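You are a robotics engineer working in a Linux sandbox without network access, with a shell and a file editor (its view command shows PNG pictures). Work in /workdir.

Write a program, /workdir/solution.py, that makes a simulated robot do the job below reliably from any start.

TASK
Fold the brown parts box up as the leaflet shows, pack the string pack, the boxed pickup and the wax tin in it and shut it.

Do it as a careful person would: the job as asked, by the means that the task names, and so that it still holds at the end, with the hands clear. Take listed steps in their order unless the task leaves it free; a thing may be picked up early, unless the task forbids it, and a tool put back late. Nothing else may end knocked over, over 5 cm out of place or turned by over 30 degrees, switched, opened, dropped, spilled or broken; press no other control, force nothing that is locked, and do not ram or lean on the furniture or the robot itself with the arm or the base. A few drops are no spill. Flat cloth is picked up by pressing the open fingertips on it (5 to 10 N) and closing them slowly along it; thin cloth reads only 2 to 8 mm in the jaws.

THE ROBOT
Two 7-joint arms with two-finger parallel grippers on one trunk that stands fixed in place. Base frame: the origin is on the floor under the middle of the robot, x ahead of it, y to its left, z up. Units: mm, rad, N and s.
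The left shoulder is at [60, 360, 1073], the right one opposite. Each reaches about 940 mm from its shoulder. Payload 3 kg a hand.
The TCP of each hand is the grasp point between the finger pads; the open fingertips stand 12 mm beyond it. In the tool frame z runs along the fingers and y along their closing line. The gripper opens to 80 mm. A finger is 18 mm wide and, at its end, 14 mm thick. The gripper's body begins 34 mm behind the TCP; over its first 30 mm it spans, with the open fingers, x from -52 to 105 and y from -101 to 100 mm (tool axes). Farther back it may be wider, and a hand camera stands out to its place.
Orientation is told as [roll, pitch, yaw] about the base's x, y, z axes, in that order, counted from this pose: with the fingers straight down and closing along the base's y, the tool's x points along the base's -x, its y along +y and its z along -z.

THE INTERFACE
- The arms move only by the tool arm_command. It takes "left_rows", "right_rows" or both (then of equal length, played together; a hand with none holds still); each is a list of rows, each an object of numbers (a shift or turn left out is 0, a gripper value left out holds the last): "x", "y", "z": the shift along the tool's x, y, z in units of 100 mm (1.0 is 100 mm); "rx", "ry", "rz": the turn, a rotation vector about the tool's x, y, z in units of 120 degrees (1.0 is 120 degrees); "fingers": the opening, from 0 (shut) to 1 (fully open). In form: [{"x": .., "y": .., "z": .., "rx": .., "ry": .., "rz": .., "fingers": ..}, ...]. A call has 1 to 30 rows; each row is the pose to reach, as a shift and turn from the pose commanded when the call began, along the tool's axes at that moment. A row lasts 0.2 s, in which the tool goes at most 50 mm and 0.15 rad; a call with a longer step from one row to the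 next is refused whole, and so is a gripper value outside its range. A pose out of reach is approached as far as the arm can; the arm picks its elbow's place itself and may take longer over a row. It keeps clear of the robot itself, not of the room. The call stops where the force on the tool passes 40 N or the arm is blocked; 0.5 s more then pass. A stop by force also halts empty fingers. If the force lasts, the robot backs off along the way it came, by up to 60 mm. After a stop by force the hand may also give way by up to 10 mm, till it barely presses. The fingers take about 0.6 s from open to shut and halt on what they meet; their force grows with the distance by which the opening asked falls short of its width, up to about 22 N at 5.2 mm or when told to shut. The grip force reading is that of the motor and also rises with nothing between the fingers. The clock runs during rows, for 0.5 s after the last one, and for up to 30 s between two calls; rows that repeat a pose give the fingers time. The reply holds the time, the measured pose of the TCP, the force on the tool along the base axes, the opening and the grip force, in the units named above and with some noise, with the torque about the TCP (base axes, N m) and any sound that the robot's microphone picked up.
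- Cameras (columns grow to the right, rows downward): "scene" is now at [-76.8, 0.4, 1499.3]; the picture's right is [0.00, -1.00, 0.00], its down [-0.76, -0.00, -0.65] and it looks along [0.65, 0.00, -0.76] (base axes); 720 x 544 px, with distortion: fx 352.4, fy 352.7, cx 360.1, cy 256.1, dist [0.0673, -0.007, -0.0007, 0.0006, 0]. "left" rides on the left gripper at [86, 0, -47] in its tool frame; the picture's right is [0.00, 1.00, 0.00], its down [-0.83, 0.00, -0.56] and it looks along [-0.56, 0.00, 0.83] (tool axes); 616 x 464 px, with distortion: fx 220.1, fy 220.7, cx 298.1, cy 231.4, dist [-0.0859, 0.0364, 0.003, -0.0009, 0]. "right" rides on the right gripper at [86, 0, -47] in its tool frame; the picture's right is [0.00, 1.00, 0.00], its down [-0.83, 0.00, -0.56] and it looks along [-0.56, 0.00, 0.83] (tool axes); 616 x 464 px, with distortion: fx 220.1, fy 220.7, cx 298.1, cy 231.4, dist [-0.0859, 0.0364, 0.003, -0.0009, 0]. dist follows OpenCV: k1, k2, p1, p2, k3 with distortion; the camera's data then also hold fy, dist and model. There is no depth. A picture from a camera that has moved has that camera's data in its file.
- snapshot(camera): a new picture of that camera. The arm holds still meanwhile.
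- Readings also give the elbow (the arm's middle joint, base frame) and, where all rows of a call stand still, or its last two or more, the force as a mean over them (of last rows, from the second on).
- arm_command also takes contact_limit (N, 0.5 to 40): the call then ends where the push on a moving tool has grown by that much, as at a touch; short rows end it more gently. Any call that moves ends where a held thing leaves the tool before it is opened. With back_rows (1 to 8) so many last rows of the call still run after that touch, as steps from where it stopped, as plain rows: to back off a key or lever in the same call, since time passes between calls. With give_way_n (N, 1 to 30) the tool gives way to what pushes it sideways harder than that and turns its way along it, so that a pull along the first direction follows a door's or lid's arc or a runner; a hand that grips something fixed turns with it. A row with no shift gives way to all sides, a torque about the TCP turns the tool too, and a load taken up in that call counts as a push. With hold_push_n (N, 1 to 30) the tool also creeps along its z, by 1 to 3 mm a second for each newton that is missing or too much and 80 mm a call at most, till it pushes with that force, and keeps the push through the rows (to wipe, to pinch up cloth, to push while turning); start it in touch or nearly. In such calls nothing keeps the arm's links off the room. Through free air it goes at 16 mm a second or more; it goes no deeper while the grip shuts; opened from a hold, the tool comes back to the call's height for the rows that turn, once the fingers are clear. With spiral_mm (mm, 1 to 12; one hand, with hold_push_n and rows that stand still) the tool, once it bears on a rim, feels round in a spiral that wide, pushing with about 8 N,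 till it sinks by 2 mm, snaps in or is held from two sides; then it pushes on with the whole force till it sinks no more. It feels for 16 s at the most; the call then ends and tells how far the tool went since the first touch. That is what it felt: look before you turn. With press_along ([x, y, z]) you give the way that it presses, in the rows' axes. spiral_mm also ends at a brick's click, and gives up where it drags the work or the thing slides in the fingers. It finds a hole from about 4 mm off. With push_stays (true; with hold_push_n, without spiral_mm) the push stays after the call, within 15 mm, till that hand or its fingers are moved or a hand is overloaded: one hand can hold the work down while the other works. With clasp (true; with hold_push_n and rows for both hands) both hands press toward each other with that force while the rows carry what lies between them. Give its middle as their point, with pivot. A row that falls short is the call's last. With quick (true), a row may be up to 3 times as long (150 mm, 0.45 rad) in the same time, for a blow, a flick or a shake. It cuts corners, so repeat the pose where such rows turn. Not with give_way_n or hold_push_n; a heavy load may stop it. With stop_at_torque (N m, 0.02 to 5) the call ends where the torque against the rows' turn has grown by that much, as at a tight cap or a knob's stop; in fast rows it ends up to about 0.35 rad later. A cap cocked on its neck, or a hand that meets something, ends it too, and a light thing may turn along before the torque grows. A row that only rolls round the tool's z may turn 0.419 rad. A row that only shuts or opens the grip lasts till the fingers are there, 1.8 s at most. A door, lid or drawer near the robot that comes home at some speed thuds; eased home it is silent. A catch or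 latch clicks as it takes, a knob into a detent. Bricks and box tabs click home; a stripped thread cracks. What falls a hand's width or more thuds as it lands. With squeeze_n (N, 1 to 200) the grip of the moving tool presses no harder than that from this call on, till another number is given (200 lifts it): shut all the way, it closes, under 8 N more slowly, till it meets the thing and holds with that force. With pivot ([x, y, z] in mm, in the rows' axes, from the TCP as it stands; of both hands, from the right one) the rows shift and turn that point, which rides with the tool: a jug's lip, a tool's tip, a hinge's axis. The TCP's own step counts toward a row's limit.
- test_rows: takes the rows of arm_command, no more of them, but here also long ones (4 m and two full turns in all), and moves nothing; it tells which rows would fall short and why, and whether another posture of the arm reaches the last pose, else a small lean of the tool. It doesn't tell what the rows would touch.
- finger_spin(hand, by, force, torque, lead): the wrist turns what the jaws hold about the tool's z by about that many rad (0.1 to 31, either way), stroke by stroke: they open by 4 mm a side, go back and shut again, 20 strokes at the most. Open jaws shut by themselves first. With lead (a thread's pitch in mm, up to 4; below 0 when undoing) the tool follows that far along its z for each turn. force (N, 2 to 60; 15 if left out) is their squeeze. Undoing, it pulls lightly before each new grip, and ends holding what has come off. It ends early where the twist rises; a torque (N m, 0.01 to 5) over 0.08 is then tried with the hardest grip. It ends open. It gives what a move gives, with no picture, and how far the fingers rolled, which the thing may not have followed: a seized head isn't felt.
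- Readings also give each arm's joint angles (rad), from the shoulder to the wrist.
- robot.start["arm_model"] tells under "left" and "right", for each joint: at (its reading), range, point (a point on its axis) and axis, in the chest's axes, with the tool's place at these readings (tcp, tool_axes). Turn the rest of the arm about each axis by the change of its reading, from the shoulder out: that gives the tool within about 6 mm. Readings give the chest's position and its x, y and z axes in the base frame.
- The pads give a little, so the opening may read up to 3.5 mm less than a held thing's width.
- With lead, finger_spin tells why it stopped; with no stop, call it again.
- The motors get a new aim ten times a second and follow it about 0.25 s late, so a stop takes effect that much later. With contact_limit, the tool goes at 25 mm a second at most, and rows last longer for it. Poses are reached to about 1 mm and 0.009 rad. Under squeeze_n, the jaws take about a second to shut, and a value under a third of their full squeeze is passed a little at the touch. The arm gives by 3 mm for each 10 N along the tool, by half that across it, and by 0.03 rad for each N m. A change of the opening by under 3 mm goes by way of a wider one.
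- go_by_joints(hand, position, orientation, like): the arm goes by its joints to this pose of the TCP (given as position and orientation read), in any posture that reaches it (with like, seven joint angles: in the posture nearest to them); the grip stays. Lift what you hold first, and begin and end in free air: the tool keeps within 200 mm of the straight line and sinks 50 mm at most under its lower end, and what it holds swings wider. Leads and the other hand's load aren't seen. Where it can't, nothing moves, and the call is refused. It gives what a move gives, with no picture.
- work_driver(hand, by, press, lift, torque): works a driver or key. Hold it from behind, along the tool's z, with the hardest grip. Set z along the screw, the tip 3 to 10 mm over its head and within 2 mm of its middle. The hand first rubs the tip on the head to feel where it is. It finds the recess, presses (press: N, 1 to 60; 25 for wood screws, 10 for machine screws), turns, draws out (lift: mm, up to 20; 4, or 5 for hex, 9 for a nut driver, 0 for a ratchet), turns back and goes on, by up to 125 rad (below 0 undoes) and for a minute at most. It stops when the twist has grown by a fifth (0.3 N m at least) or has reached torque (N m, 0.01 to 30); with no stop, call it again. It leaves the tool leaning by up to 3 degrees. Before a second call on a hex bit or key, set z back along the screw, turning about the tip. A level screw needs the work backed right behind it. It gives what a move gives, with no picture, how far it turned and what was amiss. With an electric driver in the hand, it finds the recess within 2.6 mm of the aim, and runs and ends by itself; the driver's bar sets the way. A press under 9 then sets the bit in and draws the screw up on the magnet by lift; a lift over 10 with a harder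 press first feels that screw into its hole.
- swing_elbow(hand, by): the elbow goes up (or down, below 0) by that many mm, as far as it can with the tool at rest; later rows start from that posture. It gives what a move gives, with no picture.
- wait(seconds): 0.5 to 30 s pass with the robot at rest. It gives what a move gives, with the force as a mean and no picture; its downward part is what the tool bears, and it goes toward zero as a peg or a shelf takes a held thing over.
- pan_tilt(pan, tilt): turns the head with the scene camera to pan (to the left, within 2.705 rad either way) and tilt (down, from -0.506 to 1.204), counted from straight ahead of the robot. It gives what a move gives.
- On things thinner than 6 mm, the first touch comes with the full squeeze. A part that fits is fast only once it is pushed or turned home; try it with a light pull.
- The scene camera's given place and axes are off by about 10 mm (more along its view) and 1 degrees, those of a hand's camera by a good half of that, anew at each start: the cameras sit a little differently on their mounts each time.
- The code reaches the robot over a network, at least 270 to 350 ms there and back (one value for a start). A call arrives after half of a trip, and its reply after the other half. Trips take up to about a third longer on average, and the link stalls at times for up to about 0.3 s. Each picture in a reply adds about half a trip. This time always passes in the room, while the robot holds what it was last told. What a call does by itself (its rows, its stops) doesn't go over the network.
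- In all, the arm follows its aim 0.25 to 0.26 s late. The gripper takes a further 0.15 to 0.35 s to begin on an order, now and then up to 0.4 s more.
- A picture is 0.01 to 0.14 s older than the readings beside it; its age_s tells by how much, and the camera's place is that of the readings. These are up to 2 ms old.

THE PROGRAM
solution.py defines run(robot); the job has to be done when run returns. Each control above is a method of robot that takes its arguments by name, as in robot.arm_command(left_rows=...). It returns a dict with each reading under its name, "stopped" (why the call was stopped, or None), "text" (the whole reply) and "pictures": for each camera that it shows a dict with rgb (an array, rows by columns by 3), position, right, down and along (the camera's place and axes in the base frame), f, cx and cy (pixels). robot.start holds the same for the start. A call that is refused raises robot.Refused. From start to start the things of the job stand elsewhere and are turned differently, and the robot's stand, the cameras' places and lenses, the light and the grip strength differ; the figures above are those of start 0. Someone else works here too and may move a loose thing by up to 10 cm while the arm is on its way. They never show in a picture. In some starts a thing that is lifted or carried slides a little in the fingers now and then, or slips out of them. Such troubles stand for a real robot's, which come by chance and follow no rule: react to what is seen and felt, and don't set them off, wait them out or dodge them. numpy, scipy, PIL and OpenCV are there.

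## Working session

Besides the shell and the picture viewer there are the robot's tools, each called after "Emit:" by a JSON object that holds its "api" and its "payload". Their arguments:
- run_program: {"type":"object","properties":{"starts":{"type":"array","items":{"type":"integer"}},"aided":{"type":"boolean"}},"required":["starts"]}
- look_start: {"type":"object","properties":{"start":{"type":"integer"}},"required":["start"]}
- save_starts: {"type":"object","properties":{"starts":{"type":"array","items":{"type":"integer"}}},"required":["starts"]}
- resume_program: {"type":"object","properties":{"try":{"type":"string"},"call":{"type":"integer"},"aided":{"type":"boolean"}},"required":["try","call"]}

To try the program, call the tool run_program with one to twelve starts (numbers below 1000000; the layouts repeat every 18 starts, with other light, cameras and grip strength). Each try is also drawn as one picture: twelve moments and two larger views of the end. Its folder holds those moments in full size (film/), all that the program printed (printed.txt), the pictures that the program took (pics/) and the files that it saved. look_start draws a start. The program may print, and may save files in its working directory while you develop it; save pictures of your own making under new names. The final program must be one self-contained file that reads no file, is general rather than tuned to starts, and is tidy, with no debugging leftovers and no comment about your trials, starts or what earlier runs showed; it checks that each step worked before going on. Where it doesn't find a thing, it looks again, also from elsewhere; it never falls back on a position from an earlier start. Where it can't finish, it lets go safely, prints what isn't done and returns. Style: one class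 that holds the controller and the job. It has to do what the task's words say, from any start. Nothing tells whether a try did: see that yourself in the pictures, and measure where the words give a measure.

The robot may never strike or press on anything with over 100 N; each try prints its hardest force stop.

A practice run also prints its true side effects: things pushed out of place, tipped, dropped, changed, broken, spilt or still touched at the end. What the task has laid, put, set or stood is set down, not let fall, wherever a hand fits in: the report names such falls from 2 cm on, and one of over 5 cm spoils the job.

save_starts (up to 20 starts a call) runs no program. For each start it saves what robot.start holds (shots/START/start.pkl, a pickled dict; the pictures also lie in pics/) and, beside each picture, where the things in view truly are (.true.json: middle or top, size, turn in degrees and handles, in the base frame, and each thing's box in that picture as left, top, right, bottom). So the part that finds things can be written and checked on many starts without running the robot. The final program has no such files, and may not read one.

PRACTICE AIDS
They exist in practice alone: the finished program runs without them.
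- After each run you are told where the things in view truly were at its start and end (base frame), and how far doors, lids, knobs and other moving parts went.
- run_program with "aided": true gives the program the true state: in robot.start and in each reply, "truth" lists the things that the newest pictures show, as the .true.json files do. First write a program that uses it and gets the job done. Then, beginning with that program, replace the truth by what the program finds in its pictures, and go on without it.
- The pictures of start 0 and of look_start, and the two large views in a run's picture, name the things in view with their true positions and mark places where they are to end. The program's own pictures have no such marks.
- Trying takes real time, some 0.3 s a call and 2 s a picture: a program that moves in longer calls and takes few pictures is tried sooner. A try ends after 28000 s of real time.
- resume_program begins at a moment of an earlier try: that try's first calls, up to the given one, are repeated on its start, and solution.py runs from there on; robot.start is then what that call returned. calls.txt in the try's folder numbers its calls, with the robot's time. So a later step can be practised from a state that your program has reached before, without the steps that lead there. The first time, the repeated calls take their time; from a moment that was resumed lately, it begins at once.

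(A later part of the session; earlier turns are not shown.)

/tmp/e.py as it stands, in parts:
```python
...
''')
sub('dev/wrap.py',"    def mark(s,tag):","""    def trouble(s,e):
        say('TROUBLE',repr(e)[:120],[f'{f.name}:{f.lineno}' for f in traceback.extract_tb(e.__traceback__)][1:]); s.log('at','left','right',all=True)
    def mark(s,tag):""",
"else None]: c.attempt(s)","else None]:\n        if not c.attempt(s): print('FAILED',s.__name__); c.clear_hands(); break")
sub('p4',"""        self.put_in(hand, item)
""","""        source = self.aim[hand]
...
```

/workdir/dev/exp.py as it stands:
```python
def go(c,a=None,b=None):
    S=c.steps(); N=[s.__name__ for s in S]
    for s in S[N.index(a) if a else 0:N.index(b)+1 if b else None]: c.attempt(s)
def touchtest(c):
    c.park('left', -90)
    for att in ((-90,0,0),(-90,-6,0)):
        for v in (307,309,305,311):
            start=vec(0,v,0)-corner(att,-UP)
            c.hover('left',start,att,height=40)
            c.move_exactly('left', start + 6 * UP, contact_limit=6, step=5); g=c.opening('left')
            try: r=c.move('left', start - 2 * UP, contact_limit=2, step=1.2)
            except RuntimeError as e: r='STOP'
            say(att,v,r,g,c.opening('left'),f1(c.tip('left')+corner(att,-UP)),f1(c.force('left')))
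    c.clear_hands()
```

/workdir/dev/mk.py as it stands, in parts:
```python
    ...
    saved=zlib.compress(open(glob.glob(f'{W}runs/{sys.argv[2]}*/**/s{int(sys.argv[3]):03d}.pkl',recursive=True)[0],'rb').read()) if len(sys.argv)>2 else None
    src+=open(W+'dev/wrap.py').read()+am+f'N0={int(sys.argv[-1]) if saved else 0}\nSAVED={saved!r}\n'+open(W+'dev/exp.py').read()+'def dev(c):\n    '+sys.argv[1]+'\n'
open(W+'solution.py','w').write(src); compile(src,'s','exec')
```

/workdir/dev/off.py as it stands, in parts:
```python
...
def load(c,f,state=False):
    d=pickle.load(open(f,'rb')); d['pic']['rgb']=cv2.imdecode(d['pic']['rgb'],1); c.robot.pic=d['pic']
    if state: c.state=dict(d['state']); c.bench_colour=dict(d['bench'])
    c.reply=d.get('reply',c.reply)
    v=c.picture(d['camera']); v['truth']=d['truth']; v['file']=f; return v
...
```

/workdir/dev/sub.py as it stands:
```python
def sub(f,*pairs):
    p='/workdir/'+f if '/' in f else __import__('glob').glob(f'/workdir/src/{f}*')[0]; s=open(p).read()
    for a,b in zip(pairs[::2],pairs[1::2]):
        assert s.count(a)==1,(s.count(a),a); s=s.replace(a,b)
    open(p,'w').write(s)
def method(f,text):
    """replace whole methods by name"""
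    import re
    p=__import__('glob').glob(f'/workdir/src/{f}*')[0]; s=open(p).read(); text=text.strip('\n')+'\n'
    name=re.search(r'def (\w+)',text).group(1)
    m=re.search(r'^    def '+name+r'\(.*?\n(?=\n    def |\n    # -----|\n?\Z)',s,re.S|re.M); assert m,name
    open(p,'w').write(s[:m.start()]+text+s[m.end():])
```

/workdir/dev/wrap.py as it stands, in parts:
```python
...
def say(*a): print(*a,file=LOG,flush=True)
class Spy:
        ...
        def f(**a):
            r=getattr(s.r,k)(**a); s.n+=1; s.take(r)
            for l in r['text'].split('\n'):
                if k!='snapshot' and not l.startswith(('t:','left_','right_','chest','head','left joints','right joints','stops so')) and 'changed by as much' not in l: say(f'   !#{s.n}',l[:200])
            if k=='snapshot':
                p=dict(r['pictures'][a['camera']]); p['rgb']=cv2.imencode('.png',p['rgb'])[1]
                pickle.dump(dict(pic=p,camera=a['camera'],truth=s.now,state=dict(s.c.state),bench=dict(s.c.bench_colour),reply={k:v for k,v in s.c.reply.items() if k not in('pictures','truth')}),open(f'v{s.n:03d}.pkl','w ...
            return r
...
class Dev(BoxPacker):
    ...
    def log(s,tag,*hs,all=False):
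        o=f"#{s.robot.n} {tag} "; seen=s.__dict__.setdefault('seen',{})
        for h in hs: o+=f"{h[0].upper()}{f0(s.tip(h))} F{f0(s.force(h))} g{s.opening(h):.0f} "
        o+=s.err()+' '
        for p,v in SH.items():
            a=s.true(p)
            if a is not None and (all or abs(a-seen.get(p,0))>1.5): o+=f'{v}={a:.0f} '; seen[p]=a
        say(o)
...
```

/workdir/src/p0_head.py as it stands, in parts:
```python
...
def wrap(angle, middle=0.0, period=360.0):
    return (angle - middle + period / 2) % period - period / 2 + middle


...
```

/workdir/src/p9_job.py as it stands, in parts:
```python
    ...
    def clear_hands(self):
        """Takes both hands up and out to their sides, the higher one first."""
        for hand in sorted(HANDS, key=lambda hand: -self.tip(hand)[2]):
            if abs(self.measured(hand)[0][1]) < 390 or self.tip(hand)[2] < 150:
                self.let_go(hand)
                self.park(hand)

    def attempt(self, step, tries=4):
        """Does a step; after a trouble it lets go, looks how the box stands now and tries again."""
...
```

```bash
cd /workdir; for s in 6 7 9 11; do echo "--- $s"; sed -n '/== raise_front_wall/,$p' $(find runs/046_start$s -name log.txt) | cut -c1-220; done; echo 039;  sed -n '/== raise_front_wall/,/== press_tabs/p' $(find runs/039_start2 -name log.txt) | head -40 | cut -c1-200
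```

```text
--- 6
#270 == raise_front_wall t=549 real=396 box[-0.7 -0.5]y0.8 Ns=69 Fs=74 NBe=92 FBe=95 F=40 T=4 I=35 B=0 Lid=-0 Nw=0 Fw=0 Fl=0 
#274 look l q=0.98  box[0.8 0.1]y0.6 
#284 F R[-0 -81 67] F[0 -1 0] g40 box[0.8 0.1]y0.6t1 NFe=86 FFe=87 F=82 T=7 I=45 
#285 roll (-20, 35) R[-1 -71 58] F[1 -1 3] g40 box[0.8 0.1]y0.6 NFe=96 FFe=92 F=88 T=8 I=52 
#286 roll (-10, 35) R[-1 -70 54] F[1 0 7] g42 box[0.8 0.1]y0.6 Ns=71 NFe=98 T=11 I=61 
#287 roll (0, 30) R[-0 -68 53] F[-4 3 12] g42 box[0.8 0.1]y0.6 Ns=73 NFe=102 FFe=96 I=66 
#288 dither R[-0 -68 48] F[-0 1 5] g41 box[0.8 0.1]y0.6 Ns=79 Fs=78 NFe=88 FFe=88 F=86 T=13 I=82 
#289 dither R[-0 -69 46] F[-0 1 5] g41 box[0.8 0.1]y0.6 Fs=80 T=12 I=89 
#290 dither R[-0 -68 44] F[0 2 4] g41 box[0.8 0.1]y0.6 F=88 I=92 
#291 dither R[-0 -68 42] F[1 2 5] g41 box[0.8 0.1]y0.6 Ns=81 I=98 
#292 roll (20, 20, -80) R[-0 -62 42] F[-1 -0 3] g39 box[0.8 0.1]y0.6 I=100 
#293 roll (40, 10, -78) R[0 -62 40] F[-5 1 16] g34 box[0.8 0.1]y0.6 Fs=82 F=89 T=15 I=106 
#294 roll (55, 5, -77) R[1 -61 37] F[-4 6 17] g28 box[0.8 0.1]y0.6 Ns=83 Fs=84 T=22 I=110 
#295 roll (70, 0, -76) R[1 -62 31] F[-4 5 14] g22 box[0.8 0.1]y0.6 Ns=85 Fs=85 T=33 I=115 
#296 roll (80, 0, -75) R[1 -66 27] F[0 6 5] g15 box[0.8 0.1]y0.6 Ns=87 Fs=87 T=45 I=121 
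#297 roll (90, 0, -74) R[1 -68 25] F[0 5 3] g10 box[0.8 0.1]y0.6 T=53 
#300 pinched R[-0 -68 12] F[2 3 1] g9 box[0.8 0.1]y0.6 T=58 
#301 palm R[-0 -68 10] F[0 -0 30] g9 box[0.8 0.1]y0.6 T=61 I=119 
#302 open 0 7.3 R[-1 -66 7] F[-1 -1 31] g14 box[0.8 0.1]y0.6 T=70 I=104 
   !#305 stopped in row 1 (left hand): the force on the tool passed its limit at 40 N (the readings are from after the stop); the commanded pose is now the measured one
EXC AttributeError("'Dev' object has no attribute 'trouble'") ['attempt:1232']
#305 STOP L[0 168 5] F[1 -2 1] g80 R[-3 -70 8] F[-0 0 1] g9 box[1.6 -1.9]y0.1 Ns=88 Fs=88 NFe=90 FFe=90 F=90 T=68 I=112 B=0 Lid=0 Nw=1 Fw=1 Fl=0 
--- 7
#276 == raise_front_wall t=563 real=402 box[0.2 -2.3]y0.6 Ns=69 Fs=75 NBe=93 FBe=93 F=43 T=6 I=31 B=0 Lid=-0 Nw=0 Fw=0 Fl=0 
#281 look l q=0.93  box[0.4 -0.8]y0.0 
#290 F R[-0 -81 66] F[1 -1 1] g40 box[0.4 -0.8]y0.0t1 Fs=73 NFe=88 FFe=88 F=85 T=8 I=39 
#291 roll (-20, 35) R[1 -70 58] F[-1 -1 2] g40 box[0.4 -0.8]y0.0 Ns=71 NFe=99 FFe=96 F=92 T=10 I=44 
#292 roll (-10, 35) R[1 -71 52] F[-0 -1 2] g56 box[0.4 -0.8]y0.0 Ns=73 Fs=75 NFe=102 FFe=105 F=94 T=12 I=49 
#293 roll (0, 30) R[1 -68 51] F[-2 2 12] g40 box[0.4 -0.8]y0.0 Ns=76 NFe=100 FFe=96 F=90 T=14 I=65 
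#294 dither R[0 -69 47] F[1 2 5] g40 box[0.4 -0.8]y0.0 Ns=79 Fs=79 NFe=89 FFe=89 F=88 I=82 
#295 dither R[-0 -68 45] F[-1 1 5] g40 box[0.4 -0.8]y0.0 I=88 
#296 dither R[-0 -68 43] F[1 3 3] g40 box[0.4 -0.8]y0.0 I=92 
#297 dither R[-1 -68 40] F[-1 4 5] g40 box[0.4 -0.8]y0.0 Ns=82 Fs=81 I=99 
#298 roll (20, 20, -80) R[-0 -62 40] F[-1 1 3] g40 box[0.4 -0.8]y0.0 
#299 roll (40, 10, -78) R[1 -61 38] F[-1 4 12] g33 box[0.4 -0.8]y0.0 F=89 T=17 I=108 
#300 roll (55, 5, -77) R[1 -61 35] F[1 8 12] g27 box[0.4 -0.8]y0.0 Ns=84 Fs=84 T=22 I=112 
   !#301 stopped in row 2 (left hand): the force on the tool passed its limit at 40 N (the readings are from after the stop); the commanded pose is now the measured one
EXC AttributeError("'Dev' object has no attribute 'trouble'") ['attempt:1232']
#301 STOP L[1 171 4] F[-0 2 1] g80 R[2 -61 34] F[0 -0 1] g22 box[1.5 0.2]y0.0 Ns=85 Fs=85 NFe=90 FFe=90 F=89 T=27 I=115 B=0 Lid=-0 Nw=0 Fw=0 Fl=0 
--- 9
#266 == raise_front_wall t=553 real=393 box[1.6 -2.2]y-0.3 Ns=73 Fs=74 NFe=77 NBe=93 FBe=92 F=44 T=5 I=31 B=0 Lid=-0 Nw=0 Fw=0 Fl=0 
#271 look l q=0.91  box[1.7 -1.2]y0.1 
#280 F R[2 -80 65] F[1 -1 1] g40 box[1.7 -1.2]y0.1t2 NFe=90 FFe=90 F=88 T=8 I=38 B=2 
#281 roll (-20, 35) R[2 -70 57] F[0 -3 1] g40 box[1.7 -1.2]y0.1 NFe=102 FFe=102 F=94 T=10 I=42 B=-0 
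#282 roll (-10, 35) R[1 -68 52] F[0 1 6] g42 box[1.7 -1.2]y0.1 NFe=98 FFe=98 F=90 T=14 I=60 
#283 roll (0, 30) R[1 -67 52] F[-2 2 10] g40 box[1.7 -1.2]y0.1 Ns=76 NFe=101 FFe=101 I=65 
#284 dither R[1 -68 45] F[-0 1 4] g40 box[1.7 -1.2]y0.1 Ns=80 Fs=80 NFe=89 FFe=89 F=87 I=86 
#285 dither R[2 -67 44] F[1 1 4] g40 box[1.7 -1.2]y0.1 I=89 
#286 dither R[1 -66 41] F[0 2 5] g40 box[1.7 -1.2]y0.1 F=89 I=94 
#287 dither R[1 -66 39] F[1 1 4] g40 box[1.7 -1.2]y0.1 Ns=81 Fs=81 T=13 I=99 
#288 roll (20, 20, -80) R[1 -61 40] F[-0 0 4] g40 box[1.7 -1.2]y0.1 
#289 roll (40, 10, -78) R[2 -59 38] F[-2 2 12] g33 box[1.7 -1.2]y0.1 NFe=91 FFe=91 F=90 T=16 I=105 
#290 roll (55, 5, -77) R[3 -60 35] F[0 4 14] g29 box[1.7 -1.2]y0.1 Ns=84 Fs=83 T=18 I=112 
#291 roll (70, 0, -76) R[3 -63 34] F[-3 -1 20] g23 box[1.7 -1.2]y0.1 T=26 I=116 
#292 roll (80, 0, -75) R[3 -67 29] F[-0 -1 14] g14 box[1.7 -1.2]y0.1 Ns=87 Fs=87 T=42 I=123 
#293 roll (90, 0, -74) R[2 -69 22] F[1 2 3] g9 box[1.7 -1.2]y0.1 T=54 
#296 pinched R[2 -70 11] F[1 -3 3] g9 box[1.7 -1.2]y0.1 T=58 
#297 palm R[2 -70 11] F[-1 -2 29] g9 box[1.7 -1.2]y0.1 T=60 I=120 
#298 open 0 7.4 R[1 -68 7] F[-3 0 31] g13 box[1.7 -1.2]y0.1 T=69 I=107 
#301 pinched R[-3 -70 8] F[3 1 3] g9 box[1.7 -1.2]y0.1 I=111 
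#302 palm R[-3 -70 8] F[-3 -0 32] g9 box[1.7 -1.2]y0.1 
#303 open 0 7.3 R[-2 -70 7] F[-0 1 29] g13 box[1.7 -1.2]y0.1 I=108 
#306 pinched R[-4 -70 8] F[2 1 8] g9 box[1.7 -1.2]y0.1 I=111 
#307 palm R[-4 -70 8] F[-1 -1 28] g9 box[1.7 -1.2]y0.1 
#308 open 0 7.2 R[-3 -69 7] F[-1 -1 30] g13 box[1.7 -1.2]y0.1 I=108 
#311 pinched R[-5 -70 8] F[0 -0 4] g9 box[1.7 -1.2]y0.1 I=111 
#312 palm R[-4 -70 8] F[1 -1 29] g9 box[1.7 -1.2]y0.1 
#313 open 0 7.2 R[-4 -70 7] F[-0 -2 29] g13 box[1.7 -1.2]y0.1 I=108 
EXC AttributeError("'Dev' object has no attribute 'trouble'") ['attempt:1232']
#313 STOP L[2 169 4] F[-1 0 19] g80 R[-4 -70 7] F[-0 -2 29] g13 box[1.7 -1.2]y0.1 Ns=88 Fs=88 NFe=90 FFe=90 F=90 T=70 I=108 B=-0 Lid=0 Nw=0 Fw=0 Fl=0 
--- 11
#276 == raise_front_wall t=591 real=409 box[0.2 -1.7]y-0.1 Ns=68 Fs=74 NFe=77 NBe=95 FBe=92 T=4 I=31 B=0 Lid=-0 Nw=0 Fw=0 Fl=0 
#280 look l q=0.93  box[-0.7 0.2]y-0.0 
#290 F R[-0 -80 66] F[1 -0 0] g40 box[-0.7 0.2]y-0.0t1 NFe=88 FFe=88 F=85 T=7 I=40 
#291 roll (-20, 35) R[-0 -71 57] F[-0 -1 4] g40 box[-0.7 0.2]y-0.0 NFe=98 FFe=95 F=90 T=10 I=47 
#292 roll (-10, 35) R[-0 -68 53] F[-0 -0 7] g42 box[-0.7 0.2]y-0.0 Ns=72 NFe=103 FFe=98 T=12 I=56 
#293 roll (0, 30) R[-0 -67 52] F[-1 1 13] g41 box[-0.7 0.2]y-0.0 Fs=76 NFe=106 FFe=100 F=93 I=61 
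#294 dither R[-0 -68 49] F[0 1 6] g40 box[-0.7 0.2]y-0.0 Ns=78 Fs=78 NFe=97 FFe=91 F=89 I=75 
#295 dither R[-0 -67 46] F[-0 -0 4] g41 box[-0.7 0.2]y-0.0 Ns=80 NFe=89 FFe=89 I=86 
#296 dither R[-0 -67 43] F[0 1 4] g41 box[-0.7 0.2]y-0.0 Fs=80 I=92 
#297 dither R[-0 -68 42] F[1 2 3] g40 box[-0.7 0.2]y-0.0 I=96 
#298 roll (20, 20, -80) R[-0 -61 42] F[-1 1 3] g39 box[-0.7 0.2]y-0.0 Ns=81 I=98 
#299 roll (40, 10, -78) R[0 -60 40] F[-4 2 14] g32 box[-0.7 0.2]y-0.0 Fs=82 T=16 I=105 
#300 roll (55, 5, -77) R[1 -59 35] F[-2 5 14] g28 box[-0.7 0.2]y-0.0 Ns=84 Fs=84 T=20 I=112 
#301 roll (70, 0, -76) R[1 -62 33] F[-2 2 18] g22 box[-0.7 0.2]y-0.0 Ns=85 T=30 I=116 
#302 roll (80, 0, -75) R[1 -65 33] F[-4 -1 25] g15 box[-0.7 0.2]y-0.0 Ns=87 Fs=87 T=36 I=123 
#303 roll (90, 0, -74) R[1 -67 33] F[-6 0 24] g11 box[0.3 0.0]y-0.0 F=90 T=46 
#306 pinched R[1 -68 14] F[1 -2 2] g8 box[0.3 0.0]y-0.0 T=58 
#307 palm R[1 -68 13] F[-2 -1 31] g8 box[0.3 0.0]y-0.0 T=60 I=120 
   !#308 stopped in row 2 (right hand): the force on the tool passed its limit at 40 N (the readings are from after the stop); the commanded pose is now the measured one
EXC AttributeError("'Dev' object has no attribute 'trouble'") ['attempt:1232']
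#308 STOP L[1 171 4] F[1 -1 1] g80 R[-2 -69 9] F[-3 -1 4] g13 box[-0.1 -1.9]y-0.0 Ns=88 Fs=88 NFe=90 FFe=90 F=90 T=60 I=114 B=-0 Lid=0 Nw=0 Fw=0 Fl=0 
039
#272 == raise_front_wall t=567 real=409 box[-0.7 -1.7]y-0.4 Ns=74 Fs=74 NFe=76 NBe=94 FBe=92 F=37 T=3 I=35 B=0 Lid=-0 Nw=0 Fw=0 Fl=0 
#277 look l q=0.94  box[-0.4 2.2]y-0.3 
#286 F R[0 -81 66] F[1 -0 1] g40 box[-0.4 2.2]y-0.3t1 Ns=72 NFe=86 FFe=86 F=80 T=7 I=48 
#287 roll (-20, 35) R[0 -70 58] F[-1 -1 4] g40 box[-0.4 2.2]y-0.3 NFe=91 FFe=91 F=87 I=54 
#288 roll (-10, 35) R[0 -69 53] F[-1 -1 7] g42 box[-0.4 2.2]y-0.3 Ns=74 NFe=94 FFe=93 T=10 I=63 
#289 roll (0, 30) R[0 -67 52] F[-1 1 12] g42 box[-0.4 2.2]y-0.3 NFe=96 FFe=96 I=68 
#290 dither R[0 -68 48] F[-0 -1 4] g41 box[-0.4 2.2]y-0.3 Ns=78 Fs=78 NFe=88 FFe=88 T=12 I=82 
#291 dither R[-0 -67 46] F[-1 1 4] g41 box[-0.4 2.2]y-0.3 I=87 
#292 dither R[-1 -67 43] F[-0 1 4] g41 box[-0.4 2.2]y-0.3 Ns=80 Fs=80 F=89 I=93 
#293 dither R[-1 -67 42] F[1 2 4] g41 box[-0.4 2.2]y-0.3 I=97 
#294 roll (20, 20, -80) R[-0 -61 42] F[0 1 5] g39 box[-0.4 2.2]y-0.3 I=100 
#295 roll (40, 10, -78) R[0 -59 40] F[-4 0 17] g33 box[-0.4 2.2]y-0.3 Ns=82 Fs=82 NFe=91 FFe=91 F=91 T=15 I=105 
#296 roll (55, 5, -77) R[1 -58 36] F[-1 7 17] g28 box[-0.4 2.2]y-0.3 Ns=84 NFe=89 FFe=89 T=22 I=109 
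#297 roll (70, 0, -76) R[1 -60 32] F[-2 7 14] g23 box[-0.4 2.2]y-0.3 Ns=85 Fs=85 T=30 I=115 
#298 roll (80, 0, -75) R[1 -64 27] F[3 6 9] g14 box[-0.5 1.2]y-0.3 Ns=87 Fs=87 T=43 I=122 
#299 roll (90, 0, -74) R[1 -67 24] F[2 7 4] g9 box[-0.5 1.2]y-0.3 T=56 
#302 pinched R[-1 -67 12] F[1 4 -0] g9 box[-0.5 1.2]y-0.3 T=58 B=-2 
#303 palm R[-1 -67 12] F[-2 -1 29] g9 box[-0.5 1.2]y-0.3 T=60 I=119 
#304 open 0 6.9 R[-2 -65 7] F[-1 0 28] g14 box[-0.5 1.2]y-0.3 T=69 I=105 B=-0 
#307 pinched R[-4 -68 8] F[0 6 1] g9 box[-0.6 0.2]y-0.3 I=111 
#308 palm R[-3 -68 7] F[-2 -1 32] g9 box[-0.6 0.2]y-0.3 
   !#309 heard: click, click
#309 open 2 4.9 R[-3 -68 5] F[-2 0 31] g13 box[-0.6 0.2]y-0.3 Ns=89 Fs=89 T=90 I=91 
#314 look r q=0.88 F:91/89 box[-0.8 1.3]y-0.1 
#322 == roll_inner_wall t=687 real=509 box[-0.8 1.3]y-0.1 Ns=89 Fs=89 NFe=90 NBe=93 FBe=92 F=89 T=88 I=91 B=-1 Lid=0 Nw=1 Fw=1 Fl=0 
#326 look l q=0.91  box[-1.6 -0.8]y-0.3 
#333 look r q=0.57 Nw:-1/1 box[-2.3 0.4]y-0.3 
#338 push R[-128 218 2] F[-13 -2 3] g0 box[-2.3 0.4]y-0.3 
#339 arc R[-94 219 41] F[-4 -2 4] g0 box[0.8 1.1]y-0.3 Nw=79 
#343 look r q=0.58 Nw:37/38 box[-1.5 0.8]y-0.3 Nw=38 
#348 fold R[-50 214 14] F[-3 0 3] g0 box[-0.6 -0.3]y0.2 Nw=165 
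#352 look r q=0.79 Nw:92/91 box[-2.1 -0.0]y-0.0 Nw=91 
#359 == fold_near_wing t=761 real=557 box[-3.1 0.1]y0.0 Ns=89 Fs=89 NFe=90 NBe=93 FBe=92 F=89 T=88 I=91 B=-0 Lid=0 Nw=91 Fw=1 Fl=0 
#365 look r q=0.85  box[-1.5 1.1]y-0.2 
#373 look l q=0.74 Fw:2/1 box[-0.9 0.9]y-0.1 
#378 push L[125 206 5] F[13 0 0] g0 box[-0.9 0.9]y-0.1 Fw=3 
#379 arc L[91 206 42] F[3 -1 2] g0 box[-0.9 0.9]y-0.1 Fw=83 
#383 look l q=0.73 Fw:40/41 box[-1.1 0.9]y-0.4 Fw=41 
#388 fold L[50 213 15] F[1 3 2] g0 box[-1.1 0.9]y-0.4 Fw=165 
#392 look l q=0.68 Fw:92/91 box[-0.9 -0.1]y-0.4 Fw=91 
```

```bash
cd /workdir; cat > /tmp/e2.py <<'EOF'
from sub import *
sub('dev/wrap.py',"    def mark(s,tag):","""    def trouble(s,e):
        say('TROUBLE',repr(e)[:120],[f'{f.name}:{f.lineno}' for f in traceback.extract_tb(e.__traceback__)][1:]); s.log('at','left','right',all=True)
    def mark(s,tag):""")
sub('dev/exp.py',"else None]: c.attempt(s)","else None]:\n        if not c.attempt(s): print('FAILED',s.__name__); c.clear_hands(); break")
EOF
sed -n '/^sub(.p4/,$p' /tmp/e.py >> /tmp/e2.py; dev/py /tmp/e2.py && echo ok; ls runs/046_start6 | grep -v pkl; tail -5 runs/046_start6/calls.txt | cut -c1-400; cat runs/046_start7/printed.txt; tail -3 runs/046_start7/calls.txt | cut -c1-400; grep -h "passed its limit" runs/0[34]*/log.txt | cut -c1-100
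```

```text
ok
calls.txt
film
film.png
log.txt
pics
printed.txt
solution.py
301 628.2 s arm_command
302 632.2 s arm_command
303 634.0 s arm_command
304 635.9 s arm_command
305 637.2 s arm_command
STOP 'Dev' object has no attribute 'trouble'
299 623.0 s arm_command
300 624.6 s arm_command
301 625.7 s arm_command
   !#417 stopped in row 7 (left hand): the force on the tool passed its limit at 40 N (the readings 
EXC RuntimeError('stopped in row 7 (left hand): the force on the tool passed its limit at 40 N (the 
   !#417 stopped in row 7 (left hand): the force on the tool passed its limit at 40 N (the readings 
   !#617 stopped in row 21 (left hand): the force on the tool passed its limit at 60 N (the readings
EXC RuntimeError('stopped in row 21 (left hand): the force on the tool passed its limit at 60 N (the
   !#308 stopped in row 2 (right hand): the force on the tool passed its limit at 40 N (the readings
   !#305 stopped in row 1 (left hand): the force on the tool passed its limit at 40 N (the readings 
   !#301 stopped in row 2 (left hand): the force on the tool passed its limit at 40 N (the readings 
```

```bash
cd /workdir; cat src/p4_pack.py src/p5_shut.py
```

```text
    # ---------------------------------------------------------------- packing

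    def place_of(self, item):
        """An item's foot point and turn in the box frame."""
        return self.to_box(self.frame(item)[0]), self.state[item, 'yaw'] - self.state['box', 'yaw']

    def expect(self, item, point, yaw):
        origin, axes = self.frame()
        x, y, _ = origin + axes @ point
        self.state.update({(item, 'x'): x, (item, 'y'): y, (item, 'z'): point[2],
                           (item, 'yaw'): yaw + self.state['box', 'yaw']})

    def spot(self, item, view, reach):
        """Looks for an item within reach of where it is expected. Tells whether it is there."""
        before = dict(self.state)
        length, width, _ = ITEMS[item]
        score = self.search(item, view, self.frame(item)[0], reach, range(0, 180, 180 if length == width else 5))
        share = self.fit(item, [view], {}, spans=(9, 6, 4, 3) if view['camera'] in HANDS else (3, 2))
        self.log(f'spot {item} {score:.2f} {share:.2f} {self.item_error(item)}')  #DEV
        if score < 0.45:
            self.state = before
        return score >= 0.45

    def find_item(self, item):
        """Searches the whole table: with the head first, then with each hand from high above."""
        self.expect(item, self.to_box(vec(650, 30, self.state['table'])), 0)
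        if self.spot(item, self.picture('scene'), 400):
            return
        for hand, side in HANDS.items():
            view = self.view_from(hand, vec(620, 130 * side), 330, lean=15)
            self.park(hand)
            if self.spot(item, view, 400):
                return
        raise RuntimeError(f'the {item} is not in sight')

    def choose_grip(self, item, hands):
        """Hand, point and attitude to take an item across its width, and whether that grip is square to it.

        The hand's body is to stay off the table, the box and the leaflet that leans behind the items.
        """
        foot, item_yaw = self.place_of(item)
        length, width, _ = ITEMS[item]
        away = self.frame()[1][0]
        options = []
        for hand, half_turn, skew, lean in product(hands, (0, 180), (0, -18, 18, -34, 34, -60, 60, 90), range(-40, 41, 8)):
            yaw = wrap(item_yaw + half_turn + skew, -60 * HANDS[hand])
            skew = abs(skew) * (length != width)
            square = not (lean or skew)
            lengthwise, crosswise, _ = turn(yaw * UP).T
            tilt = -7 * np.clip(1.2 * crosswise @ away, -1, 1) ** 3 * (foot[0] > 100)
            attitude = vec(yaw, *(lean * lengthwise + tilt * crosswise)[:2])
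            point = foot + UP * max(6, 1.5 - corner(attitude, -UP, width + 18 if square else 80)[2])
            body = point + BODY @ tool_axes(attitude).T
            u, v, z = body.T
            on_leaflet = ((body - foot) @ away - 0.6 * z).max() - 45
            on_box = np.min([95 - np.abs(u), v + 85, 240 - v, np.interp(v, (90, 130, 220), (52, 100, 155)) - z], 0).max()
            cost = (60 * (not square) + abs(lean) + 3 * skew + 2 * max(0, 25 - z.min()) + max(0, on_leaflet)
                    + 4 * max(0, on_box) + abs(yaw + 30 * HANDS[hand]) / 30 - HANDS[hand] * self.frame(item)[0][1] / 30)
            if z.min() > 6 and skew < 35:
                options.append((cost, hand, point, attitude, square))
        for _, hand, point, attitude, square in sorted(options, key=lambda option: option[0]):
            if self.inverse(hand, *self.pose(point, attitude))[1]:
                return hand, point, attitude, square
        raise RuntimeError(f'the {item} is out of reach')

    def take(self, item):
        """Grips an item, looking again on the way down. Returns the hand and whether it is square to the item."""
        self.find_item(item)
        hand, point, attitude, square = self.choose_grip(item, HANDS)
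        self.log(f'grip {item} {hand} {point} {attitude} {square}')  #DEV
        self.park(hand, attitude[0], grip=80)
        self.move(hand, (point + 170 * UP, attitude))
        for height in (90, 50, 50, 50):
            self.move(hand, (point + height * UP, attitude), rest=1)
            if not self.spot(item, self.picture(hand), 150):
                raise RuntimeError(f'the {item} is no longer there')
            aimed = point
            hand, point, attitude, square = self.choose_grip(item, [hand])
            if height == 50 and np.linalg.norm(point - aimed) < 6:
                break
        opening = ITEMS[item][1] + 18 if square else 80
        self.move_exactly(hand, point + 25 * UP, attitude, grip=opening, contact_limit=5, step=5)
        if self.move(hand, point, contact_limit=4, step=3) and self.tip(hand)[2] > point[2] + 3:
            raise RuntimeError(f'the fingers do not get down beside the {item}')
        self.stay(hand, 7, grip=0)
        self.log(f'gripped {self.opening(hand):.1f}', hand)  #DEV
        self.check_held(hand, item)
        return hand, square and self.opening(hand) < ITEMS[item][1] + 2

    def check_held(self, hand, item):
        if self.opening(hand) < ITEMS[item][1] - 6:
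            raise RuntimeError(f'the {item} is not between the fingers')

    def carry(self, hand, item, *waypoints):
        self.move(hand, *waypoints, step=20)
        self.check_held(hand, item)

    def set_down(self, hand, item, point):
        """Lowers a held item till it rests, and opens the fingers no wider than needed."""
        blocked = self.move(hand, point + 7 * UP, contact_limit=4, step=4)
        if blocked and self.tip(hand)[2] > point[2] + 12:
            return False
        if not blocked:
            self.move(hand, point - 5 * UP, contact_limit=3, step=1.5)
        self.log('down', hand)  #DEV
        self.stay(hand, 6, grip=ITEMS[item][1] + 5)
        self.shift(hand, 22 * UP, step=8)
        return True

    def bring_nearer(self, hand, item):
        """Puts an item that only a leaning hand could reach on a free spot where an upright one can."""
        foot = self.place_of(item)[0]
        shoulder = self.to_box(vec(*self.arms[hand]['point'][0][:2], self.state['table']))
        others = [self.place_of(other)[0] for other in ITEMS if other != item]

        def cost(by):
            spot = foot + by
            crowding = [105 - np.linalg.norm(foot + by * part - other) for other in others for part in (0.5, 1)]
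            limits = [np.linalg.norm(spot - shoulder) - 765, 190 - spot[0], by[0], *crowding]
            return np.linalg.norm(by) + 5 * np.maximum(limits, 0).sum()

        by = min((vec(u, v, 0) for u, v in product(range(-150, 151, 10), repeat=2)), key=cost)
        point = self.aimed_tip(hand)
        self.carry(hand, item, point + 10 * UP, point + by + 10 * UP)
        if not self.set_down(hand, item, point + by):
            raise RuntimeError(f'there is no room to set the {item} down')
        self.park(hand)

    def put_in(self, hand, item):
        """Sets an item down where the fingers have room, then pushes it to its place."""
        yaw, landing, home = BERTHS[item]
        length, width, _ = ITEMS[item]
        landing, home, gripped = vec(*landing, CARD), vec(*home, CARD), self.aimed_tip(hand)
        depth = gripped[2] - self.place_of(item)[0][2]
        attitude = vec(wrap(yaw, -20 * HANDS[hand], 180), 0, 0)
        beside = vec(max(gripped[0] - 40, 150), landing[1], 66 + depth)
        outside = [(gripped + 30 * UP, self.attitude(hand)), (beside, attitude)]
        self.carry(hand, item, *outside, (landing + (63 + depth) * UP, attitude))
        for _ in range(3):
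            self.stay(hand, 1)
            view = self.look(hand)
            self.expect(item, self.tip(hand) - depth * UP, yaw)
            share = self.fit(item, [view], {(item, 'z'): 1, (item, 'yaw'): 1}, spans=(30, 20, 12, 8, 5))
            lengthwise = turn(yaw * UP)[:, 0]
            slid = lengthwise * ((self.place_of(item)[0] - self.tip(hand)) @ lengthwise)
            self.log(f'in hand {share:.2f} slid {slid} {self.item_error(item)}', hand)  #DEV
            point = landing - slid + depth * UP
            self.move_exactly(hand, point + 60 * UP, attitude)
            self.check_held(hand, item)
            if self.set_down(hand, item, point):
                break
            self.carry(hand, item, point + 63 * UP)
        else:
            raise RuntimeError(f'the {item} does not go down into the box')
        if (home != landing).any():
            way = (home - landing) / np.linalg.norm(home - landing)
            behind = 5 * UP - way * (width / 2 + FINGER_THICK)
            self.move(hand, landing + 35 * UP, grip=0, rest=4)
            self.move_exactly(hand, landing + behind - 8 * way + 25 * UP)
            if self.move(hand, landing + behind - 8 * way, contact_limit=4, step=4):
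                raise RuntimeError(f'the fingers do not get behind the {item}')
            self.move(hand, home + behind, contact_limit=5, step=3)
            self.shift(hand, -4 * way)
        self.expect(item, home, yaw)

    def put_back(self, hand, item, position, axes):
        point, attitude = self.to_box(position + TIP * axes[:, 2]), attitude_of(self.frame()[1].T @ axes, hand)
        self.carry(hand, item, vec(*self.aimed_tip(hand)[:2], 75), vec(*point[:2], 75), (point + 30 * UP, attitude))
        self.set_down(hand, item, point)

    def is_packed(self, item):
        """Whether an item lies in the box, clear of where the lid's wings and flap come down."""
        u, v, _ = np.transpose([self.to_box(point) for point in self.solids(item, self.state)[0]])
        return np.abs(u).max() < 75 and v.min() > -57 and v.max() < 70

    def pack(self, item):
        for _ in range(3):
            hand, square = self.take(item)
            if square:
                break
            self.bring_nearer(hand, item)
        else:
            raise RuntimeError(f'the {item} cannot be gripped squarely')
        source = self.aim[hand]
        try:
            self.put_in(hand, item)
        except RuntimeError:
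            if self.reply[hand + '_gripper_force'] > 4 and self.opening(hand) > 30:
                self.put_back(hand, item, *source)
            raise
        self.hover(hand, (15, 0), self.attitude(hand), 130, grip=80)
        self.stay(hand, 3)
        if not self.spot(item, self.look(hand), 80) or not self.is_packed(item):
            raise RuntimeError(f'the {item} is not in its place in the box')

    def pack_string_pack(self):
        for item in ITEMS:
            self.find_item(item)
        self.pack('string pack')

    def pack_boxed_pickup(self):
        self.pack('boxed pickup')

    def pack_wax_tin(self):
        self.pack('wax tin')

    # ---------------------------------------------------------------- shutting

    def on_cover(self, angles, radius):
        """A point on the outer face of the lid or flap, for the angles of back wall, lid and perhaps flap."""
        point, total = vec(0, 71.8, 1.5), 0
        for angle, length in zip(angles, (*(48.9, 132.8)[:len(angles) - 1], radius)):
            total += angle
            point = point + length * vec(0, cos(total), sin(total))
        return point + vec(0, sin(total), -cos(total)) * CARD / 2

    def on_lid(self, lid, back=90):
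        """The waypoint at which one finger leads the lid while the other comes to lie behind the back wall."""
        total = back + lid
        radius = np.interp(total, (30, 45, 73, 96, 132), (142, 120, 110, 92, 69))
        opening = np.interp(total, (73, 96), (0, 76))
        lean = np.interp(total, (132, 154, 166, 182), (52, 31, 24, 5))
        leading = opening / 2 + FINGER_THICK * np.clip((180 - total - lean) / 20, 0, 1)
        return self.on_cover((back, lid), radius) + vec(0, cos(lean), -sin(lean)) * leading, vec(0, -4, lean), opening

    def inspect_cover(self):
        """Measures the back wall, the lid and the flap, and tells whether the box is shut."""
        self.hover('left', (-60, 50), (0, 0, 0), 320, grip=80)
        self.stay('left', 1)
        view, grid = self.picture('left'), self.grid(self.frame()[0], 400)
        evidence = self.evidence('box', view, grid)
        guesses = [{'back wall': back, 'lid': lid, 'flap': 50 if back + lid < 170 else 90}
                   for back, lid in product(range(30, 91, 6), range(0, 91, 6))]
        self.look('left', max(guesses, key=lambda g: (evidence * self.cover('box', view, {**self.state, **g}, grid)).sum()))
        return self.state['back wall'] + self.state['lid'] > 176

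    def swing_lid_over(self):
        """Brings the lid from behind the box to above it, while the other hand keeps the box from sliding."""
        back, lid = self.state['back wall'], self.state['lid']
        point, attitude, opening = self.on_lid(lid, back - 7)
        self.hover('left', point + 35 * ALONG, attitude, 240, grip=opening)
        self.move('left', point + vec(0, 35, 35))
        self.move_exactly('left', point, contact_limit=5, step=5)
        self.park('right', 90)
        self.reach('right', vec(0, -81.5 if back + lid < 125 else -140, 41), (90, 0, -35))
        self.log('under', 'left', 'right')  #DEV
        path = [(max(bend, lid), at) for bend, at in ((0, 45), (3, 70), (5, 80), (8, 88), (25, 90), (42, 90), (50, 90),
                                                      (57, 90), (64, 90)) if at >= min(back, 90)]
        self.move('left', point, *[self.on_lid(*at) for at in path if sum(at) < 135], grip=opening, step=12)
        self.log('swung', 'left', 'right')  #DEV
        self.move('right', vec(0, -140, 50), (vec(0, -135, 95), (90, 0, -3)))
        self.move('left', *[self.on_lid(*at) for at in path if sum(at) >= 135], step=8)
        self.state.update({'back wall': 89, 'lid': 64})
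        for _ in range(4):
            self.look('right')
            slid = self.aimed_tip('left') - self.on_lid(64)[0]
            self.move_exactly('left', *self.on_lid(64)[:2], step=2)
            if np.linalg.norm(slid) < 2.5:
                return
        raise RuntimeError('the box slides away under the lid')

    def tuck_flap(self):
        """Bends the flap in by its tip, no farther than needed, and guides it behind the front wall like a shoehorn."""
        def against_tip(flap, gap=0):
            attitude = vec(90, 0, -np.interp(flap, (50, 98), (3, 22)))
            tip = self.on_cover((90, 64, flap), 40.5)
            return tip + 10 * tool_axes(attitude)[:, 2] - corner(attitude, ALONG) - gap * ALONG, attitude

        flap = np.clip(self.state['flap'], 25, 50)
        self.move_exactly('right', *against_tip(flap, 25))
        self.log('ready', 'left', 'right')  #DEV
        self.move('right', *map(against_tip, np.linspace(flap, 99, 8)), step=8)
        self.log('tucked', 'left', 'right')  #DEV
        self.move('left', *map(self.on_lid, (68, 72, 76)), step=3)
        self.log('entered', 'left', 'right')  #DEV
        jammed = self.force('left')[2] > 9
        self.shift('right', vec(0, -70, 10), step=15)
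        self.log('left it', 'left', 'right')  #DEV
        if jammed:
            raise RuntimeError('the flap does not go in')

    def shut(self):
        self.inspect_cover()
        self.swing_lid_over()
        self.tuck_flap()
        self.move('left', *map(self.on_lid, (80, 84, 88, 92)), step=4, rest=20)
        self.log('pressed', 'left')  #DEV
        self.park('right')
        self.shift('left', vec(0, 4, 8), step=3)
        if not self.inspect_cover():
            raise RuntimeError('the lid does not stay shut')
```

```bash
cd /workdir; cat > /tmp/a.py <<'EOF'
import pickle,glob,numpy as np
for f in ['runs/039_start2/v314.pkl','runs/039_start2/v326.pkl']:
    d=pickle.load(open(f,'rb'))
    for n,x in d['truth'].items():
        if any(k in n for k in ('front wall','wall top','inner','front ear')) or n=='brown parts box': print({k:v for k,v in x.items() if k not in('box','boxes')})
EOF
python3 /tmp/a.py | cut -c1-420; sed -n 1,140p src/p2_vision.py
```

```text
{'name': 'brown parts box', 'centre': [488.0, 28.0, 742.0], 'size': [163.0, 143.0, 3.0], 'yaw': 5.0, 'tilt': 0, 'foot_top_z': [740.0, 743.0]}
{'name': 'brown parts box wall top', 'centre': [495.0, -40.0, 791.0], 'moves': 'turns', 'axis': [-1.0, -0.09, 0.0], 'pivot': [495.0, -44.0, 790.0], 'now': 88.5, 'shut_open': [90.0, 0.0]}
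{'name': 'brown parts box front wall', 'centre': [495.0, -43.0, 766.0], 'moves': 'turns', 'axis': [-1.0, -0.09, 0.0], 'pivot': [495.0, -43.0, 741.0], 'now': 89.4, 'shut_open': [90.0, 0.0]}
{'name': 'brown parts box inner wall', 'centre': [494.0, -36.0, 767.0], 'handles': [[494.0, -36.0, 750.0]], 'moves': 'turns', 'axis': [-1.0, -0.09, 0.0], 'pivot': [494.0, -37.0, 791.0], 'now': 90.7, 'shut_open': [90.0, 0.0]}
{'name': 'brown parts box right front ear', 'centre': [547.0, -35.0, 766.0], 'handles': [[524.0, -37.0, 762.0]], 'moves': 'turns', 'axis': [-0.01, 0.0, -1.0], 'pivot': [576.0, -32.0, 767.0], 'now': 89.6, 'shut_open': [90.0, 0.0]}
{'name': 'brown parts box', 'centre': [488.0, 28.0, 742.0], 'size': [163.0, 143.0, 3.0], 'yaw': 5.0, 'tilt': 0, 'foot_top_z': [740.0, 743.0]}
{'name': 'brown parts box wall top', 'centre': [494.0, -40.0, 791.0], 'moves': 'turns', 'axis': [-1.0, -0.09, 0.0], 'pivot': [495.0, -43.0, 790.0], 'now': 88.5, 'shut_open': [90.0, 0.0]}
{'name': 'brown parts box right front ear', 'centre': [547.0, -35.0, 766.0], 'handles': [[524.0, -37.0, 763.0]], 'moves': 'turns', 'axis': [-0.01, 0.0, -1.0], 'pivot': [576.0, -32.0, 767.0], 'now': 89.6, 'shut_open': [90.0, 0.0]}
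    # ---------------------------------------------------------------- seeing

    def solids(self, thing, state):
        """Corners (base frame) of the convex solids that make up the box or an item."""
        origin, axes = self.frame(thing, state)
        if thing in ITEMS:
            length, width, height = ITEMS[thing]
            ring = [(-1, -1), (1, -1), (1, 1), (-1, 1)]
            if length == width:
                ring = [(cos(a), sin(a)) for a in range(0, 360, 20)]
            return [vec(*[(a * length / 2, b * width / 2, z) for a, b in ring for z in (0, height)]) @ axes.T + origin]
        placed, solids = {}, []
        for name, (parent, way, crease, outline) in PANELS.items():
            if parent:
                origin, axes = placed[parent]
                hinge = way * crease + UP * CARD / 2
                fold = turn(vec(way[1], -way[0], 0) * state[name])
                origin, axes = origin + axes @ (hinge - fold @ hinge), axes @ fold
            placed[name] = origin, axes
            solids.append(vec(*[(u, v, z) for u, v in outline for z in (0, CARD)]) @ axes.T + origin)
        return solids

    def camera(self, view, state):
        """Place and axes of a picture's camera, corrected for how it sits on its mount."""
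        error = vec(*[state[view['camera'], i] for i in range(6)])
        axes = np.transpose([view['right'], view['down'], view['along']])
        return view['position'] + axes @ error[:3], axes @ turn(error[3:])

    def on_table(self, eye, points, state):
        """Where the lines of sight through points meet the table's plane."""
        rays = points - eye
        return eye + rays * (state['table'] - eye[2]) / np.minimum(rays[..., 2:], -1e-3)

    def pixels(self, view, points):
        eye, axes = self.camera(view, self.state)
        rays = (points - eye) @ axes
        x, y = (rays[..., i] / np.maximum(rays[..., 2], 1e-3) for i in (0, 1))
        k1, k2, p1, p2, k3 = view.get('dist', np.zeros(5))
        r2 = np.minimum(x * x + y * y, 4)
        radial = 1 + r2 * (k1 + r2 * (k2 + r2 * k3))
        column = view['cx'] + view['f'] * (x * radial + 2 * p1 * x * y + p2 * (r2 + 2 * x * x))
        row = view['cy'] + view.get('fy', view['f']) * (y * radial + p1 * (r2 + 2 * y * y) + 2 * p2 * x * y)
        return np.where(r2[..., None] < 4, np.stack([column, row], -1), -99).astype(np.float32)

    def sample(self, view, image, points):
        """Values of an image at a 2D array of base-frame points; NaN outside the picture."""
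        return cv2.remap(image.astype(np.float32), self.pixels(view, points), None, cv2.INTER_LINEAR,
                         borderValue=(np.nan,) * 4)

    def grid(self, middle, reach):
        steps = np.arange(-reach, reach + 1, CELL)
        x, y = np.meshgrid(middle[0] + steps, middle[1] + steps)
        return np.stack([x, y, np.full_like(x, self.state['table'])], -1)

    def picture(self, camera):
        view = dict(self.robot.snapshot(camera=camera)['pictures'][camera], camera=camera)
        view['hands'] = [(*self.measured(hand), self.opening(hand)) for hand in HANDS]
        red, green, blue = np.moveaxis(np.log(view['rgb'].astype(np.float32) + 6), -1, 0)
        view['colour'] = np.stack([red - green, green - blue, (red + green + blue) / 3], -1)
        if camera not in self.bench_colour:
            middle = self.frame()[0] if camera in HANDS else vec(620, 100)
            seen = self.sample(view, view['colour'], self.grid(middle, 330)[::3, ::3]).reshape(-1, 3)
            seen = seen[np.isfinite(seen[:, 0])]
            hue = seen[:, 0] + seen[:, 1]
            colour = np.median(seen[hue < np.percentile(hue, 93) - 0.25], 0)
            self.bench_colour[camera] = np.median(seen[np.abs(seen - colour)[:, :2].max(1) < 0.06], 0) * [1, 1, 0]
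        view['colour'] -= self.bench_colour[camera]
        return view

    def likeness(self, view, thing):
        """How much each pixel has the colour of a thing, from 0 to 1."""
        if thing not in view:
            red, yellow, light = np.moveaxis(view['colour'], -1, 0)
            if thing == 'box':
                value = np.minimum((red + yellow - 0.21) / 0.2, (0.42 - red) / 0.1)
                value = np.minimum(value, (red + 0.02) / 0.1)
            elif thing == 'string pack':
                value = (red - np.interp(light, (4.5, 4.9), (0.42, 0.31))) / 0.12
            elif thing == 'wax tin':
                value = (-red - 0.22) / 0.2
            else:
                size = 301 if view['camera'] in HANDS else 61
                around = cv2.morphologyEx(cv2.medianBlur(light.copy(), 5), cv2.MORPH_OPEN, np.ones((size // 9,) * 2))
                around = cv2.morphologyEx(around, cv2.MORPH_CLOSE, np.ones((size, size)))
                value = np.minimum((around - light - 0.6) / 0.4, (0.22 - np.abs(red + yellow)) / 0.2)
                value = np.minimum(value, (red + 0.2) / 0.1)
            view[thing] = np.clip(value + 0.5, 0, 1)
        return view[thing]

    def cover(self, thing, view, state, grid):
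        """The cells of a table map that a thing hides from a camera."""
        eye = self.camera(view, state)[0]
        mask = np.zeros(grid.shape[:2], np.uint8)
        for solid in self.solids(thing, state):
            cells = (self.on_table(eye, solid, state) - grid[0, 0])[:, :2] / CELL
            cv2.fillConvexPoly(mask, cv2.convexHull((16 * cells.clip(-999, 999)).astype(np.int32)), 1, shift=4)
        return mask

    def evidence(self, thing, view, grid):
        """A table map from 1 for a thing's colour to -1 for any other, with an item's lettering filled in."""
        evidence = np.nan_to_num(2 * self.sample(view, self.likeness(view, thing), grid) - 1)
        if thing in ITEMS:
            evidence = cv2.morphologyEx(cv2.blur(evidence, (3, 3)), cv2.MORPH_CLOSE,
                                        cv2.getStructuringElement(cv2.MORPH_ELLIPSE, (17, 17)))
        return evidence

    def search(self, thing, view, middle, reach, yaws):
        """Puts a thing where its colour fills its outline best, within reach of a base-frame point."""
        size = 400 if thing == 'box' else 90
        grid, patch = self.grid(middle, reach + size), self.grid(middle, size)
        evidence = self.evidence(thing, view, grid)
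        best = (-np.inf,)
        for yaw in yaws:
            place = {(thing, 'x'): middle[0], (thing, 'y'): middle[1], (thing, 'yaw'): yaw}
            inside = self.cover(thing, view, {**self.state, **place}, patch)
            rim = cv2.dilate(inside, np.ones((11, 11), np.uint8)) - inside
            template = (inside / inside.sum() - rim / rim.sum()).astype(np.float32)
            _, score, _, cell = cv2.minMaxLoc(cv2.matchTemplate(evidence, template, cv2.TM_CCORR))
            best = max(best, (score / 2, *(middle[:2] + CELL * vec(*cell) - reach), yaw))
        self.state.update(zip([(thing, 'x'), (thing, 'y'), (thing, 'yaw')], best[1:]))
        return best[0]

    def scan(self, view, panels):
        """Tries each named crease through its range, so that a fold that failed is noticed."""
        grid = self.grid(self.frame()[0], 400)
        evidence = self.evidence('box', view, grid)
        for panel in panels:
            expected = self.state[panel]
            angles = np.r_[expected, np.arange(0, 120, 6)]
            scores = [(evidence * self.cover('box', view, {**self.state, panel: a}, grid)).sum() for a in angles]
            self.state[panel] = angles[np.argmax(scores - 0.8 * np.abs(angles - expected))]

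    def hidden(self, view, points):
        """Which base-frame points lie behind a hand in a picture."""
        eye = self.camera(view, self.state)[0]
        samples = eye + (points - eye)[:, None] * np.linspace(0.2, 1, 40)[:, None] ** 2
        blocked = np.zeros(len(points), bool)
        for position, axes, opening in view['hands']:
            x, y, z = np.moveaxis((samples - position) @ axes, -1, 0)
            x, outside, back = np.abs(x), np.abs(y) - opening / 2, TIP - z
```

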